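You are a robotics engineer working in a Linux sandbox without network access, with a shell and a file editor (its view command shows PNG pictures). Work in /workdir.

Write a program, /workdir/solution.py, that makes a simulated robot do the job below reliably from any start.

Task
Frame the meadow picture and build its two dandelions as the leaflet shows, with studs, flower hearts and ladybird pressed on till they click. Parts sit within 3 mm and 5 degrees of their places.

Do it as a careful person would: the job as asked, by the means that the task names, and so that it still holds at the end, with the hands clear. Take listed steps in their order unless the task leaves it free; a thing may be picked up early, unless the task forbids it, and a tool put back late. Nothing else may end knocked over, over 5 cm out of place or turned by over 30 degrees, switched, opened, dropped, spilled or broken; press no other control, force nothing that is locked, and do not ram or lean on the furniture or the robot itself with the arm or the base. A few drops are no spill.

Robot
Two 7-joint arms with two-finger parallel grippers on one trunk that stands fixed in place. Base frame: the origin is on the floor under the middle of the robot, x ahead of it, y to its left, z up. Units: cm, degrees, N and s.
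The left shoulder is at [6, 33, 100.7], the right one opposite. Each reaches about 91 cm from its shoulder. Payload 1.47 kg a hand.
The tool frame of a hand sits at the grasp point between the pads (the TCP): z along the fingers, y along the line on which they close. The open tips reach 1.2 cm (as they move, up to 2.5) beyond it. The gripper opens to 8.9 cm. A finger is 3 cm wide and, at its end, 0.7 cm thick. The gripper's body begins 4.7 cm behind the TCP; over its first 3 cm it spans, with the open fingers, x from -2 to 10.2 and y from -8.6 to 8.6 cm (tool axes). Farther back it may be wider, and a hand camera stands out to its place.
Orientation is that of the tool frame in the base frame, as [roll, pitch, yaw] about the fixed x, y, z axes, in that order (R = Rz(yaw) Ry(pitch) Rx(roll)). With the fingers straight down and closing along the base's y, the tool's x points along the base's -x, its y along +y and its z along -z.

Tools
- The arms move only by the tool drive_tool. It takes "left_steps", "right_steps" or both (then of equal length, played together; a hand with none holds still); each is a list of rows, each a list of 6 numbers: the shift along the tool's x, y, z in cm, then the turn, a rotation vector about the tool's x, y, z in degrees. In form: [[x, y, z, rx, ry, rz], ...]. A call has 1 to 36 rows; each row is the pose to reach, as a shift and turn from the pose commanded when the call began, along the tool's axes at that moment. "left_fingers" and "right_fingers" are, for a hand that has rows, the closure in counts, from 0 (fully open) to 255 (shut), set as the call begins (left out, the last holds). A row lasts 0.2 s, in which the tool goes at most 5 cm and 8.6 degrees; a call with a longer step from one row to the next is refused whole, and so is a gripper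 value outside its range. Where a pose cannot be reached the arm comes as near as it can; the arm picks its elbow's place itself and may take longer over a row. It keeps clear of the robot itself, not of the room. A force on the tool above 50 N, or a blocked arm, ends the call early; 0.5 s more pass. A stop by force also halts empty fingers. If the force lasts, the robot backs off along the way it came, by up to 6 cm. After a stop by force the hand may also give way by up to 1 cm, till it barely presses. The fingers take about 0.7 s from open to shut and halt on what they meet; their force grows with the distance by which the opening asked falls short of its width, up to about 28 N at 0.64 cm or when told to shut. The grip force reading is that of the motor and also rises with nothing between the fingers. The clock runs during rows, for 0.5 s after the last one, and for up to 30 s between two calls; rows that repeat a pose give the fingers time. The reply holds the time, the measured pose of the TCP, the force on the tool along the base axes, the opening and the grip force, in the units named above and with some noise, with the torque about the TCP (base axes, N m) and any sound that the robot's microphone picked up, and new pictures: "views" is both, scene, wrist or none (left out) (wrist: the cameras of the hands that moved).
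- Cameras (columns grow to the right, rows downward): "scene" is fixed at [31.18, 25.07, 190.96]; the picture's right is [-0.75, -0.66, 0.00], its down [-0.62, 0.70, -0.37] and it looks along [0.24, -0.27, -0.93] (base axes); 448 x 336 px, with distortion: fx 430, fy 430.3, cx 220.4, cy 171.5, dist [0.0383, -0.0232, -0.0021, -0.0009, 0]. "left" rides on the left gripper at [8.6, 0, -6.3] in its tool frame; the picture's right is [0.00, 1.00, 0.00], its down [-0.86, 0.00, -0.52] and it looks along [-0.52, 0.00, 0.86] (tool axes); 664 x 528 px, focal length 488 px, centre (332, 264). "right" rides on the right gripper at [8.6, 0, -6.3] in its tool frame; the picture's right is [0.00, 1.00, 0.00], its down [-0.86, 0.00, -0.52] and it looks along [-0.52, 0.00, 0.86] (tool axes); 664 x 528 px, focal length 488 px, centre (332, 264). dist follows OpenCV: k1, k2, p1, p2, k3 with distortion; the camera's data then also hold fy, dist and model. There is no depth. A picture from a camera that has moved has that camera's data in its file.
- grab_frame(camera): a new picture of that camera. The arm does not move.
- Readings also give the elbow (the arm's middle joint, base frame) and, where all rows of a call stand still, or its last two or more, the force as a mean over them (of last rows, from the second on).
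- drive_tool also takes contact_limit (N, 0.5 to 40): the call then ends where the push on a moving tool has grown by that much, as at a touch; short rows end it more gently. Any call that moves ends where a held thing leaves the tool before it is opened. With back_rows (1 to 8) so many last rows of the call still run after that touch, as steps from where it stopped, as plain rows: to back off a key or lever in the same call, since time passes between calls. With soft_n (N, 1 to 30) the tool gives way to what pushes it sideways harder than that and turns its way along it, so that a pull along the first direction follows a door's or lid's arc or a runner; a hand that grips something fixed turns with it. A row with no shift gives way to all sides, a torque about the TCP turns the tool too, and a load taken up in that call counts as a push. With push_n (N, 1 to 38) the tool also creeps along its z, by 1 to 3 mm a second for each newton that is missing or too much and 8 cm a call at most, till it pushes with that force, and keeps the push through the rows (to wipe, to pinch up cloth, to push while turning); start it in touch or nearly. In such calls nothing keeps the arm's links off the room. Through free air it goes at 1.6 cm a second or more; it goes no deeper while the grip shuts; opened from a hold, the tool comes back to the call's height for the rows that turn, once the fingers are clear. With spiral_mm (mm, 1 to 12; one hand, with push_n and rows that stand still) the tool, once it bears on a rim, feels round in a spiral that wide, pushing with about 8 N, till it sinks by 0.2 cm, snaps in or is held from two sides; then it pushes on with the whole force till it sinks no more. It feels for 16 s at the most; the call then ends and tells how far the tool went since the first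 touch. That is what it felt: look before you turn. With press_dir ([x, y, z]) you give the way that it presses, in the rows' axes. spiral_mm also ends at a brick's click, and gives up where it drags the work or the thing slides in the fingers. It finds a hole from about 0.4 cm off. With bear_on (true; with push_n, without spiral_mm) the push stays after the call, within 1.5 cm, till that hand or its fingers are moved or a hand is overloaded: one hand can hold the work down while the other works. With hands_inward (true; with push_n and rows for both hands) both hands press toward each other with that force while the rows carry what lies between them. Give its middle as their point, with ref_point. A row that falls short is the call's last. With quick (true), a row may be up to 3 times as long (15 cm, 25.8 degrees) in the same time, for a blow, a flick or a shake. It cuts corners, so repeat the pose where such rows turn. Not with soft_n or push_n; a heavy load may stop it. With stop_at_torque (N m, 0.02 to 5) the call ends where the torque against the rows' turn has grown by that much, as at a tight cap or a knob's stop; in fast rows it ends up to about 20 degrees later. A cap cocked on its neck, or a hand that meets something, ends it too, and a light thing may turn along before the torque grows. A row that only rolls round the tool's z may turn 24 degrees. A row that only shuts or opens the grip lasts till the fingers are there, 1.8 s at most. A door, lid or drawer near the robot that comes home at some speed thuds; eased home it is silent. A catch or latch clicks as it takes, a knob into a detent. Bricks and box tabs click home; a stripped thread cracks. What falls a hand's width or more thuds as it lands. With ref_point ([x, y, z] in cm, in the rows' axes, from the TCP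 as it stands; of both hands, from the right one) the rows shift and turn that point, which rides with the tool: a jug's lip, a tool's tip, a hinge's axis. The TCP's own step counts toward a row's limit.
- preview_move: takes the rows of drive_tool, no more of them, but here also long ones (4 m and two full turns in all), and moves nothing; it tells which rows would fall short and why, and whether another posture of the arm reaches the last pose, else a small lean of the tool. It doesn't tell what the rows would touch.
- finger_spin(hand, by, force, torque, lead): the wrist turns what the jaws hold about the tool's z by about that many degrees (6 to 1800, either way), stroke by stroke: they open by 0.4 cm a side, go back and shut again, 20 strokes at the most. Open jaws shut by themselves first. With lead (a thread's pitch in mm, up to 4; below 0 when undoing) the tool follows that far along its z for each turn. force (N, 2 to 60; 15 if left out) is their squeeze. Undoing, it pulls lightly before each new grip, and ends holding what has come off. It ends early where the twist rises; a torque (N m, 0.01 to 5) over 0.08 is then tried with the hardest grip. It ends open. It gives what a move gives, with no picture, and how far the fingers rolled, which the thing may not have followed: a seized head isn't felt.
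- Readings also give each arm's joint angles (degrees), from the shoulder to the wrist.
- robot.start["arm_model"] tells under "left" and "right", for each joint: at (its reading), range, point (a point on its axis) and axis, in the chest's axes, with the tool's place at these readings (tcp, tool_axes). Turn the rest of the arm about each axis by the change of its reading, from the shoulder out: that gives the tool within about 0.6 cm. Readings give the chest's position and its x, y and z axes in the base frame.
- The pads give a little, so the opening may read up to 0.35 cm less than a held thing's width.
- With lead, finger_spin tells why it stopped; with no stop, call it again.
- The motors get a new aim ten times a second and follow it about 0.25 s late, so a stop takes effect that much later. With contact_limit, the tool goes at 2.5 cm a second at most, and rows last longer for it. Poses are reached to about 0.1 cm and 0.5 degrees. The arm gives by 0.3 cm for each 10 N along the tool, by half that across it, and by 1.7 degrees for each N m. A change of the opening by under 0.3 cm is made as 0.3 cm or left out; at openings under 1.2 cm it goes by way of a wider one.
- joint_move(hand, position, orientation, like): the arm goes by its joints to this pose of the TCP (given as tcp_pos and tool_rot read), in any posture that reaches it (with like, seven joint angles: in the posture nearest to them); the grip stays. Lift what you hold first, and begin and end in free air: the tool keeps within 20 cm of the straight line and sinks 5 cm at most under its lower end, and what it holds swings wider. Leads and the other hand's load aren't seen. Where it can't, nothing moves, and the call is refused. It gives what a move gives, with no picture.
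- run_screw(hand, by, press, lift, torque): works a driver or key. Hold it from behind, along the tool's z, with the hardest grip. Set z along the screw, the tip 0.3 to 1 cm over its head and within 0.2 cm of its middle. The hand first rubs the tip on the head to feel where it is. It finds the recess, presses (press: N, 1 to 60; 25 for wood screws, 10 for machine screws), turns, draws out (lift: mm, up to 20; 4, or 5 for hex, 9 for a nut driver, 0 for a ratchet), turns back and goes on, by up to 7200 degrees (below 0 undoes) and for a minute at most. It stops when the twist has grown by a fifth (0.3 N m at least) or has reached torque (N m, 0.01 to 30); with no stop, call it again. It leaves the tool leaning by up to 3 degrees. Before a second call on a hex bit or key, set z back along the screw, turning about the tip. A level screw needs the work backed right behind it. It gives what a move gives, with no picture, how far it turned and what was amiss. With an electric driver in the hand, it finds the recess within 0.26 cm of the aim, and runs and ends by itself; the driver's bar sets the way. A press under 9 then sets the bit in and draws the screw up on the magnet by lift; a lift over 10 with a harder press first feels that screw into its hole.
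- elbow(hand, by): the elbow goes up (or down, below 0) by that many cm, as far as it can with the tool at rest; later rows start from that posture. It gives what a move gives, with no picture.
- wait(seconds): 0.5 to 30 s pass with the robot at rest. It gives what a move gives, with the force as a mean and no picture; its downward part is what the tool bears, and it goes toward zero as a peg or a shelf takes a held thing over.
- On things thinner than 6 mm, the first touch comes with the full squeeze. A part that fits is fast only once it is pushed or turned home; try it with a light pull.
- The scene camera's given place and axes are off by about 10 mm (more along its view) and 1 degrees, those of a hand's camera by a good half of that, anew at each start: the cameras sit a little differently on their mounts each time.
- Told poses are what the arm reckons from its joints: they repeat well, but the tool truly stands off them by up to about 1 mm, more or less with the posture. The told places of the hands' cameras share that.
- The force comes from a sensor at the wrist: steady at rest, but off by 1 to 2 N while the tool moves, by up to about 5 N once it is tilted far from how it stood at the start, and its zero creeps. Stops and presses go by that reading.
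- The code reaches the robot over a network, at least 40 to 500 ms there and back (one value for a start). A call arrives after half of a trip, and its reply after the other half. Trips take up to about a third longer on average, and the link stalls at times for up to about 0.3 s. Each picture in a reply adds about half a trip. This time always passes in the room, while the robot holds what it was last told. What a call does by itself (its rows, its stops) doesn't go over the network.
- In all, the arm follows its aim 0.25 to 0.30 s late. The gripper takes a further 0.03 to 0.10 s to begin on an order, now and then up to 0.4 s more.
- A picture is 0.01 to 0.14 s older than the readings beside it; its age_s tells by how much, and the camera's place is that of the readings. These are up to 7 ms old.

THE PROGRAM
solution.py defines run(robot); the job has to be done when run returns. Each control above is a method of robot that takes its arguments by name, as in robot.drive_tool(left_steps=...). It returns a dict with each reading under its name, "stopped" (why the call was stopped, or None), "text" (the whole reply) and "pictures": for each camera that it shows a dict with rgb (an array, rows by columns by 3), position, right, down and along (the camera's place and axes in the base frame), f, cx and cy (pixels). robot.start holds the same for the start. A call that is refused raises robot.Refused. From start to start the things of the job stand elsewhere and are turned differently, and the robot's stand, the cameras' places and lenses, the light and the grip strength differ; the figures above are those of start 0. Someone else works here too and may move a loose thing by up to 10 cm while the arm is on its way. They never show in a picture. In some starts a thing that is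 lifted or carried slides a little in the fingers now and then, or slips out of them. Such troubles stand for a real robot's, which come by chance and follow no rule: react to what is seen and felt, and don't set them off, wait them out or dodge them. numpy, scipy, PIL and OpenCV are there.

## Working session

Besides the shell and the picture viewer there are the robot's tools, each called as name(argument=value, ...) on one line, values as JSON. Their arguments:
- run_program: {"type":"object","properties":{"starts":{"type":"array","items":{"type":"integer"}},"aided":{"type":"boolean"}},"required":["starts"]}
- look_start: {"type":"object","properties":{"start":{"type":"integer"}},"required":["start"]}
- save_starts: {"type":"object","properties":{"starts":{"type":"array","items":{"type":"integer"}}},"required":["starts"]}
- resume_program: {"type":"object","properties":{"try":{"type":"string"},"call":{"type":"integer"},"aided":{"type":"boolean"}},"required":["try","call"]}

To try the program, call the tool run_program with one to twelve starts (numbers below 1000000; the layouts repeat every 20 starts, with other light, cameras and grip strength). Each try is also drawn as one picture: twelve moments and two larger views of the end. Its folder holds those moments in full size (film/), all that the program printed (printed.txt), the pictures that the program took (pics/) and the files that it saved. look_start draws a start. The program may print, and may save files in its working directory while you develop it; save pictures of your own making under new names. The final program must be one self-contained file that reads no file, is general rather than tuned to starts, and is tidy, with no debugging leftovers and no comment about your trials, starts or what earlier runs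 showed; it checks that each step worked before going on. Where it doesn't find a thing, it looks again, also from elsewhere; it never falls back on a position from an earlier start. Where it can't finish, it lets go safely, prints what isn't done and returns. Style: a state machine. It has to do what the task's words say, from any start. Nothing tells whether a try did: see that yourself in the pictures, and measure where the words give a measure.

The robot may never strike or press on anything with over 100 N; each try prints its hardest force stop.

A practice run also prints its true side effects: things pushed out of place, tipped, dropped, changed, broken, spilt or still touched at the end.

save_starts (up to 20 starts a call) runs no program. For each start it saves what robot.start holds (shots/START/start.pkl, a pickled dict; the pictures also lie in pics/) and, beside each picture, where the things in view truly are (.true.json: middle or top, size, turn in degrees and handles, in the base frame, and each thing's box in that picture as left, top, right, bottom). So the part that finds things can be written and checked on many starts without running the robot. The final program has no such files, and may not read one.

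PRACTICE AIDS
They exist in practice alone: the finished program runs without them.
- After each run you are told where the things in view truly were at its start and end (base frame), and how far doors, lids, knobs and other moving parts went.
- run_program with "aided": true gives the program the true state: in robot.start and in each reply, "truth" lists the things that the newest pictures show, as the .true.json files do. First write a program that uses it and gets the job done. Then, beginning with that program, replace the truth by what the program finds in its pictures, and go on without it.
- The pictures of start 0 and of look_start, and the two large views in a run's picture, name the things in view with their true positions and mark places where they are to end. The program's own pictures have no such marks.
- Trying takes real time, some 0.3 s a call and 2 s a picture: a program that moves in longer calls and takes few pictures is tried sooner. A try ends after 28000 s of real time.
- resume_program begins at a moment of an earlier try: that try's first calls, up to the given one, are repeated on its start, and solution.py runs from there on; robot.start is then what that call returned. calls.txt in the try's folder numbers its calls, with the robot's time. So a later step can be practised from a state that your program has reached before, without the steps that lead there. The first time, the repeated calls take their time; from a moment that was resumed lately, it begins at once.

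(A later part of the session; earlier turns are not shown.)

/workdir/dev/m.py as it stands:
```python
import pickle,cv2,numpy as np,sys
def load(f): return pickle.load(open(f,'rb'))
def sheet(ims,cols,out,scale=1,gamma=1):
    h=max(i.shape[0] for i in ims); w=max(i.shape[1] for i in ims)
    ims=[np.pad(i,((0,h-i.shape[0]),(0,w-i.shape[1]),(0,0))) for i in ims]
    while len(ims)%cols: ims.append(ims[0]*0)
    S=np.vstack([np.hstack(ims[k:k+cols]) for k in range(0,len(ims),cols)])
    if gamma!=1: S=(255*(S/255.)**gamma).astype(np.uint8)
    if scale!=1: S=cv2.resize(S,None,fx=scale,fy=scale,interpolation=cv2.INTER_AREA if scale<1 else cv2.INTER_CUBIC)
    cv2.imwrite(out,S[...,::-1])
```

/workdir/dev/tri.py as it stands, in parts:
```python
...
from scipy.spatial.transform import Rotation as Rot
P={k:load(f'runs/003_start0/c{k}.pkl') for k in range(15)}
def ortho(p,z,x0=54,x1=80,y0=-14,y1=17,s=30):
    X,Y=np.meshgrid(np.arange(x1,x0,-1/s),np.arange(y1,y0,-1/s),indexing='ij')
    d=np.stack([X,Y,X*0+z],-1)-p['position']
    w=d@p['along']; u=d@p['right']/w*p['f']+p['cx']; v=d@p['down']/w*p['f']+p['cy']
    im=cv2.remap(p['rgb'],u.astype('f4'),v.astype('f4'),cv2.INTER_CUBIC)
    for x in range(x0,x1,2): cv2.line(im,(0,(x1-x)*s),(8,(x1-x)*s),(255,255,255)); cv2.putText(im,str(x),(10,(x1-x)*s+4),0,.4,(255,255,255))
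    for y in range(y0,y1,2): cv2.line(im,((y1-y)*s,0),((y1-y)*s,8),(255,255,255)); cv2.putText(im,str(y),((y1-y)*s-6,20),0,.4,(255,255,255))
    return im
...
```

View /workdir/v/a.png

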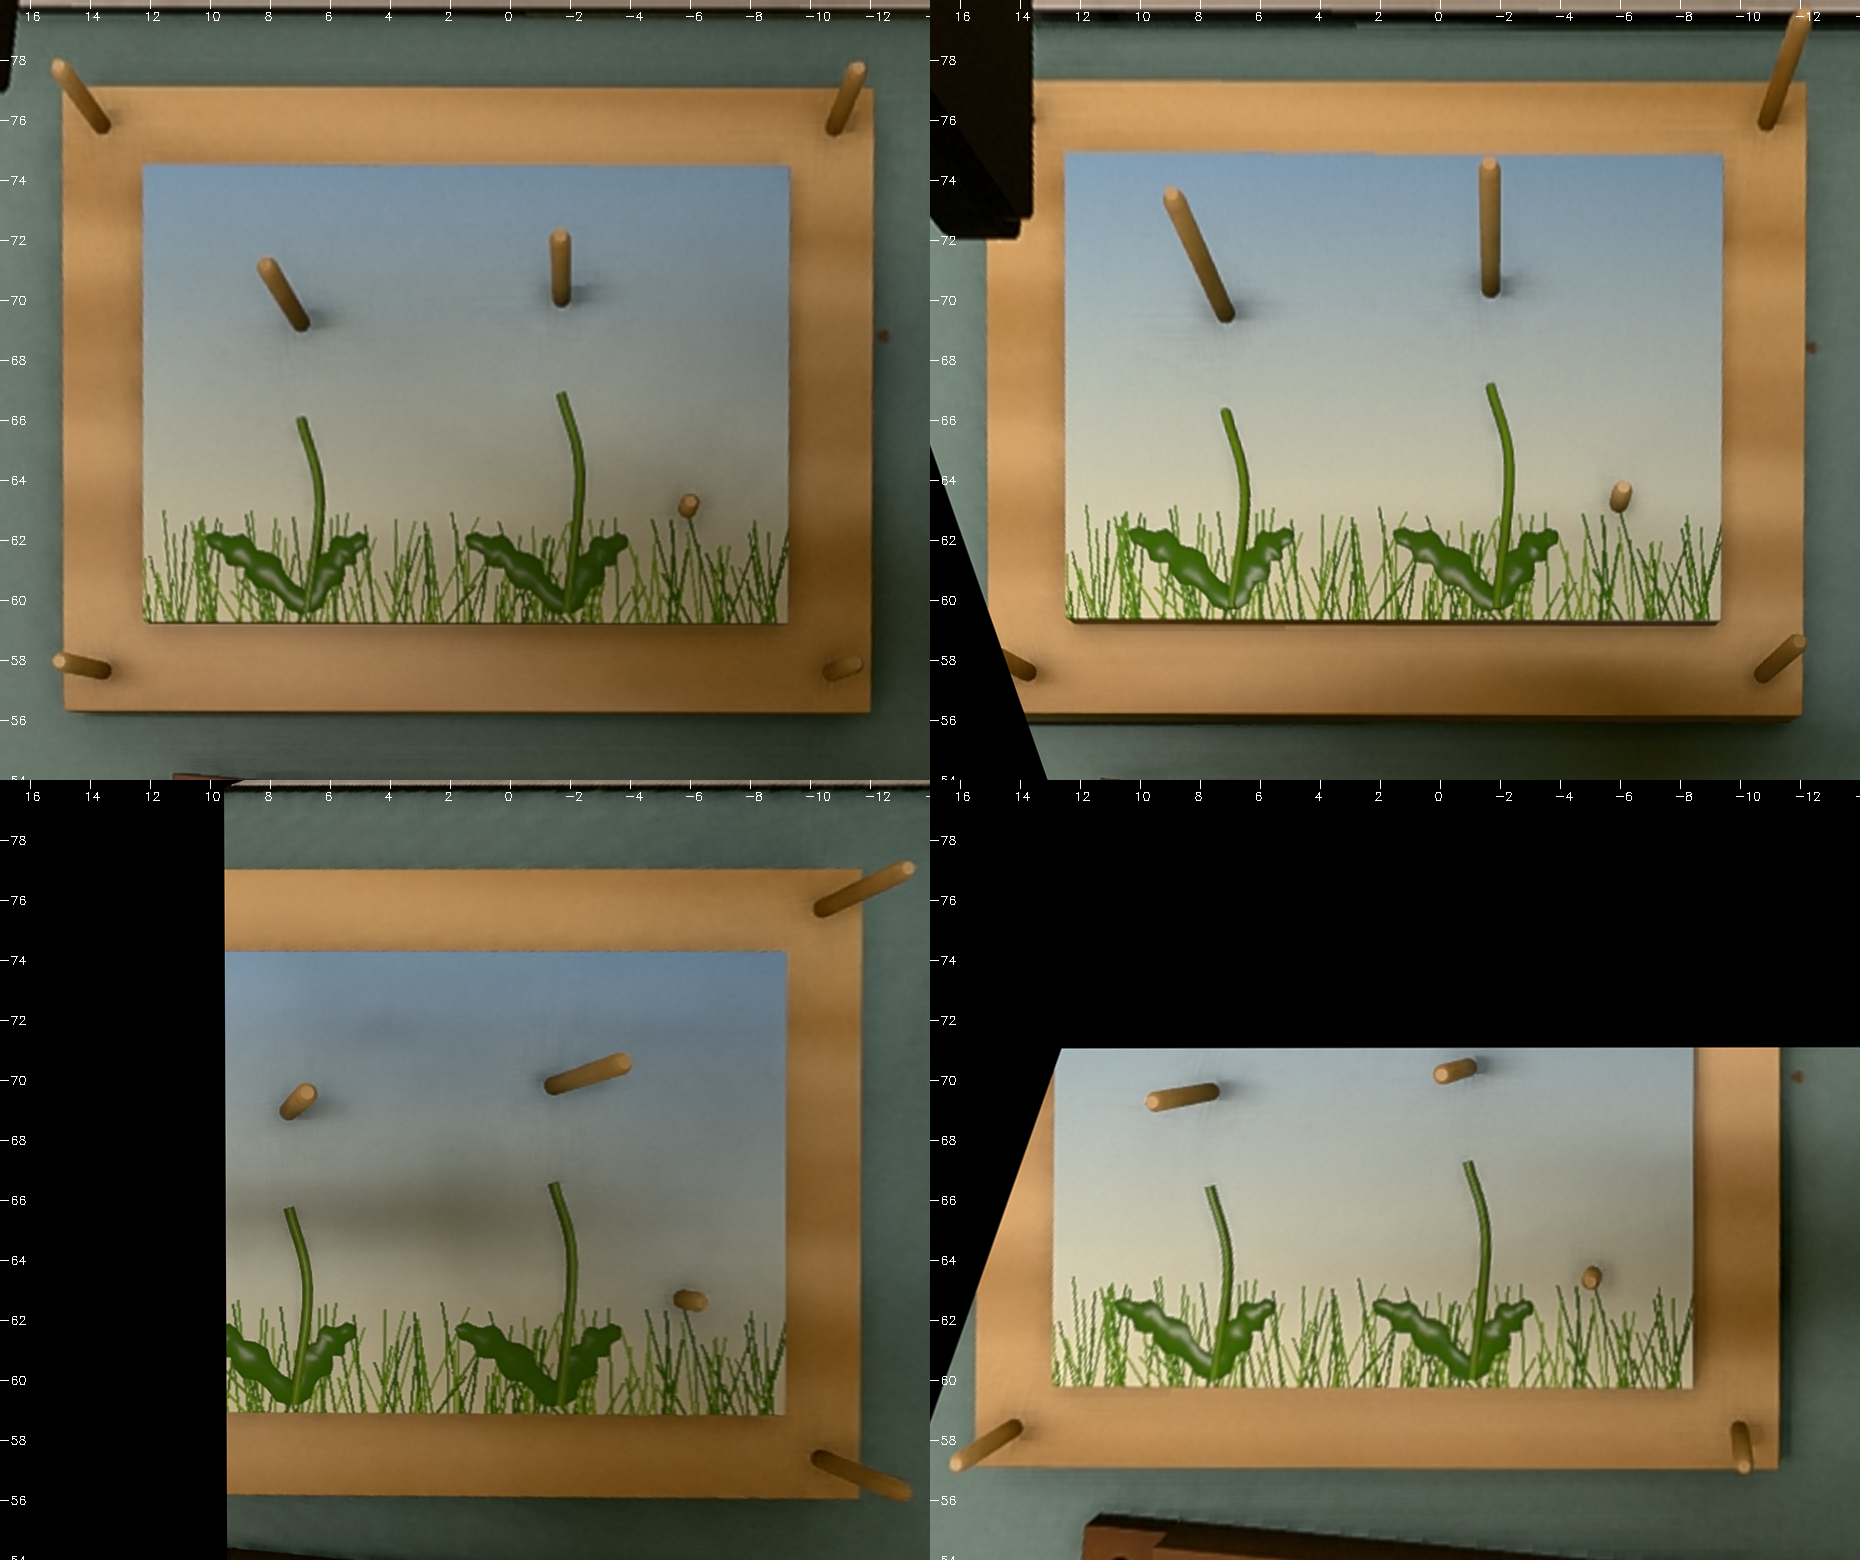

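```bash
cd /workdir && cat > dev/core0.py <<'EOF'
import numpy as np, cv2
from scipy.spatial import ConvexHull
from scipy.spatial.transform import Rotation
from scipy.ndimage import gaussian_filter1d

def frame(p=(0,0,0), turn=(0,0,0)):
    T=np.eye(4); T[:3,:3]=Rotation.from_rotvec(turn,degrees=True).as_matrix(); T[:3,3]=p; return T
def apply(T,P): return np.asarray(P,float)@T[:3,:3].T+T[:3,3]
inv=np.linalg.inv

class Solid:
    def __init__(s,points):
        points=np.asarray(points,float); hull=ConvexHull(points)
        s.planes=np.unique(hull.equations.round(5),axis=0)
        s.middle=(points.min(0)+points.max(0))/2; s.radius=np.linalg.norm(points-s.middle,axis=1).max()
        f=np.repeat(np.arange(len(hull.simplices)),3); k=np.tile(np.arange(3),len(hull.simplices)); g=hull.neighbors[f,k]
        bend=np.sum(hull.equations[f,:3]*hull.equations[g,:3],1)
        keep=(f<g)&(bend<1-1e-6); f,k,g=f[keep],k[keep],g[keep]
        s.ends=np.stack([points[hull.simplices[f,(k+1)%3]],points[hull.simplices[f,(k+2)%3]]],1)
        s.faces=np.stack([hull.equations[f],hull.equations[g]],1); s.sharp=bend[keep]<.3
    def edges(s,eye):
        front=s.faces@np.r_[eye,1]>0
        return s.ends[(front[:,0]!=front[:,1])|(s.sharp&front[:,0])]
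    def hides(s,P,eye,grow=-.01):
        ray=eye-P; ray/=np.linalg.norm(ray,axis=1)[:,None]
        out=np.zeros(len(P),bool)
        near=np.linalg.norm(np.cross(s.middle-P,ray),axis=1)<s.radius+max(grow,0)*2
        if near.any():
            h=P[near]@s.planes[:,:3].T+s.planes[:,3]-grow; r=ray[near]@s.planes[:,:3].T
            t=-h/np.where(np.abs(r)<1e-9,1e-9,r)
            out[near]=np.maximum(np.where(r<=-1e-9,t,-1e9).max(1),.05)<np.where(r>-1e-9,t,1e9).min(1)
        return out
def box(x,y,z): return Solid([(a,b,c) for a in x for b in y for c in z])
def circle(r,z,at=(0,0),n=40):
    a=np.linspace(0,2*np.pi,n+1); return np.c_[at[0]+r*np.cos(a),at[1]+r*np.sin(a),a*0+z]
def turned(profile,at=(0,0),n=40): return Solid(np.vstack([circle(r,z,at,n)[:-1] for r,z in profile]))
def segs(line): line=np.asarray(line,float); return np.stack([line[:-1],line[1:]],1)

class View:
    def __init__(s,pic,fix=np.eye(4)):
        s.rgb=pic['rgb'].astype(np.float32); s.f=pic['f']; s.c=np.array([pic['cx'],pic['cy']])
        s.told=np.eye(4); s.told[:3,:3]=Rotation.from_matrix(np.c_[pic['right'],pic['down'],pic['along']]).as_matrix(); s.told[:3,3]=pic['position']
        s.pose=s.told@fix
    def project(s,P,pose=None):
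        Q=apply(inv(s.pose if pose is None else pose),P); return Q[...,:2]/np.maximum(Q[...,2:],.1)*s.f+s.c
    def sample(s,uv): return cv2.remap(s.rgb,uv[...,0].astype('f4'),uv[...,1].astype('f4'),cv2.INTER_CUBIC,borderMode=cv2.BORDER_REPLICATE)
    def contour(s,ends,T,cover,spacing=5):
        E=apply(T,ends); uv=s.project(E); d=uv[:,1]-uv[:,0]; L=np.linalg.norm(d,axis=1)+1e-9
        n=np.minimum(L,1500); cum=np.r_[0,np.cumsum(n)]; at=np.arange(spacing/2,cum[-1],spacing)
        i=np.searchsorted(cum,at)-1; t=((at-cum[i])/n[i])[:,None]
        P=ends[i,0]*(1-t)+ends[i,1]*t; W=apply(T,P); uv=s.project(W)
        ok=(uv>4).all(1)&(uv<np.array(s.rgb.shape[1::-1])-5).all(1)
        for solid,S,grow in cover:
            back=inv(S); ok[ok]=~solid.hides(apply(back,W[ok]),apply(back,s.pose[:3,3]),grow)
        normal=np.c_[-d[i,1],d[i,0]]/L[i,None]
        return P[ok],normal[ok],i[ok]
    def profiles(s,uv,n,reach):
        d=np.arange(-reach-3,reach+3.01,.5); t=np.c_[n[:,1],-n[:,0]]
        line=uv[:,None]+d[None,:,None]*n[:,None]
        I=np.mean([s.sample(line+k*t[:,None]) for k in (-2,-1,0,1,2)],0)
        g=gaussian_filter1d(I,1.6,axis=1,order=1)*2/(gaussian_filter1d(I,10,axis=1)+14)
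        return d[6:-6],np.linalg.norm(g,axis=2)[:,6:-6]
def peaks(d,S,guess,width,floor=.03):
    top=np.zeros_like(S,bool); top[:,1:-1]=(S[:,1:-1]>=S[:,:-2])&(S[:,1:-1]>S[:,2:])&(S[:,1:-1]>floor)
    score=top*np.sqrt(S)*np.exp(-.5*((d-guess[:,None])/width)**2)
    k=score.argmax(1).clip(1,len(d)-2); r=np.arange(len(S)); a,b,c=S[r,k-1],S[r,k],S[r,k+1]
    off=d[k]+.25*(a-c)/np.minimum(a-2*b+c,-1e-9)
    return off,np.where(top[r,k]&(np.abs(off-guess)<2.5*width),b,0)
EOF
cat > dev/geo.py <<'EOF'
import sys; sys.path.insert(0,'dev')
from m import *
from core0 import *
from scipy.optimize import least_squares
def tip(w): return 1.2+np.sqrt(5.5**2-(w/2-.893)**2)-4.204
def fingers(p):
    T=np.eye(4); T[:3,:3]=p['R']; T[:3,3]=p['p']; w=p['w']; t=tip(w)
    return [(box((-1.5,1.5),(s*w/2,s*(w/2+1.5)),(t-8,t)),T,.5) for s in (1,-1)]
G0=dict(bx=10,by=13,h1=1.2,px=7.3,py=10.3,h2=1.6,cx=8.7,cy=11.7,hc=3.9,r=.3,rt=.2,ch=.15,ax=2.2,ay=5.2,ha=5.2,ex=3,ey=-3,he=5.2,lx=-3.6,ly=-7,hl=2.6)
def board(g):
    S=[box((-g['bx'],g['bx']),(-g['by'],g['by']),(0,g['h1'])),box((-g['px'],g['px']),(-g['py'],g['py']),(g['h1'],g['h2']))]
    pegs=[((a*g['cx'],b*g['cy']),g['h1'],g['hc']) for a in(1,-1) for b in (1,-1)]+[((g['ax'],g['ay']),g['h2'],g['ha']),((g['ex'],g['ey']),g['h2'],g['he']),((g['lx'],g['ly']),g['h2'],g['hl'])]
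    S+=[turned([(g['r'],z0),(g['r'],z1-g['ch']),(g['rt'],z1)],at,24) for at,z0,z1 in pegs]
    return S
def verts(g):
    V=[np.array([(a,b,c) for a in (-g['bx'],g['bx']) for b in (-g['by'],g['by']) for c in (0,g['h1'])]),np.array([(a,b,c) for a in (-g['px'],g['px']) for b in (-g['py'],g['py']) for c in (g['h1'],g['h2'])])]
    pegs=[((a*g['cx'],b*g['cy']),g['h1'],g['hc']) for a in(1,-1) for b in (1,-1)]+[((g['ax'],g['ay']),g['h2'],g['ha']),((g['ex'],g['ey']),g['h2'],g['he']),((g['lx'],g['ly']),g['h2'],g['hl'])]
    V+=[np.vstack([circle(r,z,at,24)[:-1] for r,z in [(g['r'],z0),(g['r'],z1-g['ch']),(g['rt'],z1)]]) for at,z0,z1 in pegs]
    return np.vstack(V)
if __name__=='__main__':
    pics=[load(f'runs/003_start0/c{k}.pkl') for k in range(15)]
    V=[View(p) for p in pics]; keys=list(G0); N=len(V)
    x=np.r_[[G0[k] for k in keys],np.zeros(6),66.7,1.5,0,np.zeros(6*N)]; x[len(keys)+2]=.8; K=len(keys)
    x0=x.copy(); sig=np.r_[[1]*K,[1]*6,[1]*3,[.03,.03,.03,.05,.05,.05]*N]
    def unpack(x):
        g=dict(zip(keys,x)); return g,frame(x[K:K+3],x[K+3:K+6]),frame((x[K+6],x[K+7],74),(0,0,x[K+8])),[frame(x[K+9+6*i:K+12+6*i],x[K+12+6*i:K+15+6*i]) for i in range(N)]
    for it,reach in enumerate([22,16,12,8,5,4,3,2,2]):
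        g,fix,B,D=unpack(x); S=board(g); vs=verts(g); obs=[]
        for v,p,Dv in zip(V,pics,D):
            v.pose=v.told@fix@Dv; eye=apply(inv(B),v.pose[:3,3])
            ends=np.vstack([s.edges(eye) for s in (S if it>1 else S[:2])])
            P,n,i=v.contour(ends,B,[(s,B,-.01) for s in S]+fingers(p),4)
            idx=np.linalg.norm(ends[i][:,:,None]-vs,axis=3).argmin(2); t=np.linalg.norm(P-ends[i,0],axis=1)/np.linalg.norm(ends[i,1]-ends[i,0],axis=1)
            uv=v.project(apply(B,P)); d,Sp=v.profiles(uv,n,reach); off,st=peaks(d,Sp,np.zeros(len(P)),reach/1.5); ok=st>0
            obs.append((idx[ok],t[ok,None],n[ok],np.sum(uv*n,1)[ok]+off[ok]))
        def res(x):
            g,fix,B,D=unpack(x); vs=verts(g); out=[]
            for v,Dv,(idx,t,n,c) in zip(V,D,obs):
                P=vs[idx[:,0]]*(1-t)+vs[idx[:,1]]*t; r=np.sum(v.project(apply(B,P),v.told@fix@Dv)*n,1)-c
                sc=reach/4; out.append(np.sign(r)*np.sqrt(np.log1p((r/sc)**2)))
            return np.concatenate(out+[(x-x0)/sig*(3 if it>1 else 30*(sig<1)+30*(np.arange(len(x))<K)+3)])
        x=least_squares(res,x,max_nfev=12).x
        print(it,{k:round(float(v),3) for k,v in zip(keys,x)},x[K:K+9].round(3))
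    print(x[K+9:].reshape(-1,6).round(3))
    g,fix,B,D=unpack(x); S=board(g); ims=[]
    for v,p,Dv in zip(V,pics,D):
        v.pose=v.told@fix@Dv; eye=apply(inv(B),v.pose[:3,3]); P,n,i=v.contour(np.vstack([s.edges(eye) for s in S]),B,[(s,B,-.01) for s in S]+fingers(p),4)
        im=cv2.resize(p['rgb'],None,fx=2,fy=2,interpolation=cv2.INTER_CUBIC)
        for u in v.project(apply(B,P)): cv2.circle(im,tuple(((u+.5)*2-.5).round().astype(int)),1,(255,0,255),-1)
        ims.append(im)
    sheet([ims[9],ims[11],ims[13],ims[14]],2,'v/a.png',.75)
    pickle.dump((g,fix,B,D),open('dev/geo.pkl','wb'))
EOF
time python3 dev/geo.py
```

```text
0 {'bx': 9.989, 'by': 13.002, 'h1': 1.128, 'px': 7.186, 'py': 10.207, 'h2': 1.601, 'cx': 8.7, 'cy': 11.7, 'hc': 3.9, 'r': 0.3, 'rt': 0.2, 'ch': 0.15, 'ax': 2.2, 'ay': 5.2, 'ha': 5.2, 'ex': 3.0, 'ey': -3.0, 'he': 5.2, 'lx': -3.6, 'ly': -7.0, 'hl': 2.6} [ 2.0200e-01  3.7400e-01  1.3780e+00  5.2400e-01  8.9000e-02 -1.0200e-01
  6.6812e+01  1.5810e+00 -1.3000e-02]
1 {'bx': 9.974, 'by': 12.986, 'h1': 1.116, 'px': 7.181, 'py': 10.193, 'h2': 1.599, 'cx': 8.7, 'cy': 11.7, 'hc': 3.9, 'r': 0.3, 'rt': 0.2, 'ch': 0.15, 'ax': 2.2, 'ay': 5.2, 'ha': 5.2, 'ex': 3.0, 'ey': -3.0, 'he': 5.2, 'lx': -3.6, 'ly': -7.0, 'hl': 2.6} [ 2.0200e-01  3.8500e-01  1.4320e+00  5.6100e-01  8.2000e-02 -1.2900e-01
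  6.6796e+01  1.5680e+00 -5.0000e-03]
2 {'bx': 9.963, 'by': 12.972, 'h1': 0.976, 'px': 7.167, 'py': 10.177, 'h2': 1.471, 'cx': 8.7, 'cy': 11.705, 'hc': 3.725, 'r': 0.285, 'rt': 0.099, 'ch': 0.277, 'ax': 2.195, 'ay': 5.191, 'ha': 5.153, 'ex': 2.996, 'ey': -3.006, 'he': 5.151, 'lx': -3.596, 'ly': -6.999, 'hl': 2.421} [ 1.9600e-01  2.9900e-01  1.5800e+00  5.4000e-01  7.5000e-02 -1.4900e-01
  6.6775e+01  1.5540e+00  1.5000e-02]
3 {'bx': 9.964, 'by': 12.971, 'h1': 0.922, 'px': 7.17, 'py': 10.176, 'h2': 1.425, 'cx': 8.697, 'cy': 11.702, 'hc': 3.621, 'r': 0.287, 'rt': 0.134, 'ch': 0.224, 'ax': 2.197, 'ay': 5.19, 'ha': 5.063, 'ex': 2.997, 'ey': -3.005, 'he': 5.059, 'lx': -3.593, 'ly': -6.998, 'hl': 2.318} [ 1.9600e-01  2.6400e-01  1.6270e+00  5.2400e-01  6.9000e-02 -1.4900e-01
  6.6768e+01  1.5510e+00  1.0000e-02]
4 {'bx': 9.966, 'by': 12.969, 'h1': 0.918, 'px': 7.173, 'py': 10.177, 'h2': 1.428, 'cx': 8.694, 'cy': 11.7, 'hc': 3.598, 'r': 0.288, 'rt': 0.155, 'ch': 0.204, 'ax': 2.2, 'ay': 5.19, 'ha': 5.044, 'ex': 2.999, 'ey': -3.005, 'he': 5.037, 'lx': -3.595, 'ly': -6.999, 'hl': 2.305} [ 1.9600e-01  2.6400e-01  1.6310e+00  5.2400e-01  6.8000e-02 -1.5800e-01
  6.6761e+01  1.5490e+00  1.4000e-02]
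5 {'bx': 9.966, 'by': 12.967, 'h1': 0.918, 'px': 7.174, 'py': 10.177, 'h2': 1.43, 'cx': 8.693, 'cy': 11.697, 'hc': 3.592, 'r': 0.288, 'rt': 0.164, 'ch': 0.187, 'ax': 2.2, 'ay': 5.19, 'ha': 5.031, 'ex': 3.0, 'ey': -3.003, 'he': 5.025, 'lx': -3.594, 'ly': -6.998, 'hl': 2.287} [ 1.9400e-01  2.6300e-01  1.6320e+00  5.2400e-01  7.0000e-02 -1.6600e-01
  6.6758e+01  1.5480e+00  1.7000e-02]
6 {'bx': 9.968, 'by': 12.967, 'h1': 0.918, 'px': 7.176, 'py': 10.177, 'h2': 1.432, 'cx': 8.692, 'cy': 11.696, 'hc': 3.595, 'r': 0.288, 'rt': 0.168, 'ch': 0.181, 'ax': 2.202, 'ay': 5.191, 'ha': 5.03, 'ex': 3.002, 'ey': -3.002, 'he': 5.023, 'lx': -3.595, 'ly': -6.998, 'hl': 2.285} [ 1.9500e-01  2.6000e-01  1.6300e+00  5.1400e-01  6.9000e-02 -1.7200e-01
  6.6755e+01  1.5470e+00  2.2000e-02]
7 {'bx': 9.968, 'by': 12.965, 'h1': 0.915, 'px': 7.177, 'py': 10.176, 'h2': 1.431, 'cx': 8.691, 'cy': 11.693, 'hc': 3.582, 'r': 0.289, 'rt': 0.175, 'ch': 0.175, 'ax': 2.203, 'ay': 5.192, 'ha': 5.016, 'ex': 3.002, 'ey': -3.0, 'he': 5.016, 'lx': -3.592, 'ly': -6.996, 'hl': 2.275} [ 1.9100e-01  2.5500e-01  1.6310e+00  5.0600e-01  7.6000e-02 -1.7900e-01
  6.6753e+01  1.5460e+00  2.8000e-02]
8 {'bx': 9.968, 'by': 12.965, 'h1': 0.915, 'px': 7.177, 'py': 10.176, 'h2': 1.432, 'cx': 8.692, 'cy': 11.693, 'hc': 3.585, 'r': 0.289, 'rt': 0.174, 'ch': 0.172, 'ax': 2.204, 'ay': 5.192, 'ha': 5.017, 'ex': 3.001, 'ey': -2.999, 'he': 5.016, 'lx': -3.592, 'ly': -6.996, 'hl': 2.276} [ 1.9100e-01  2.5500e-01  1.6310e+00  5.0700e-01  7.7000e-02 -1.8000e-01
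  6.6753e+01  1.5460e+00  2.9000e-02]
[[-0.001  0.005 -0.003 -0.006 -0.007 -0.005]
 [ 0.008  0.007  0.001 -0.011  0.007  0.012]
 [ 0.002 -0.012 -0.001  0.007  0.005 -0.003]
 [-0.003  0.004 -0.018  0.002 -0.003  0.002]
 [-0.003  0.008 -0.005 -0.008 -0.008 -0.007]
 [ 0.018 -0.002 -0.009 -0.004  0.02   0.021]
 [-0.     0.001 -0.016  0.006 -0.004  0.012]
 [-0.013 -0.003 -0.     0.002 -0.009 -0.021]
 [ 0.     0.011  0.009 -0.014  0.004 -0.028]
 [-0.008  0.012 -0.005 -0.012 -0.005 -0.001]
 [ 0.007  0.006  0.01  -0.004 -0.002  0.009]
 [ 0.004  0.003  0.013  0.008  0.003  0.013]
 [-0.007  0.001  0.016  0.014 -0.009 -0.009]
 [ 0.004 -0.025  0.009  0.007  0.002  0.012]
 [-0.008 -0.015 -0.     0.015  0.005 -0.005]]
real	0m38.169s
user	0m53.071s
sys	0m1.035s
```

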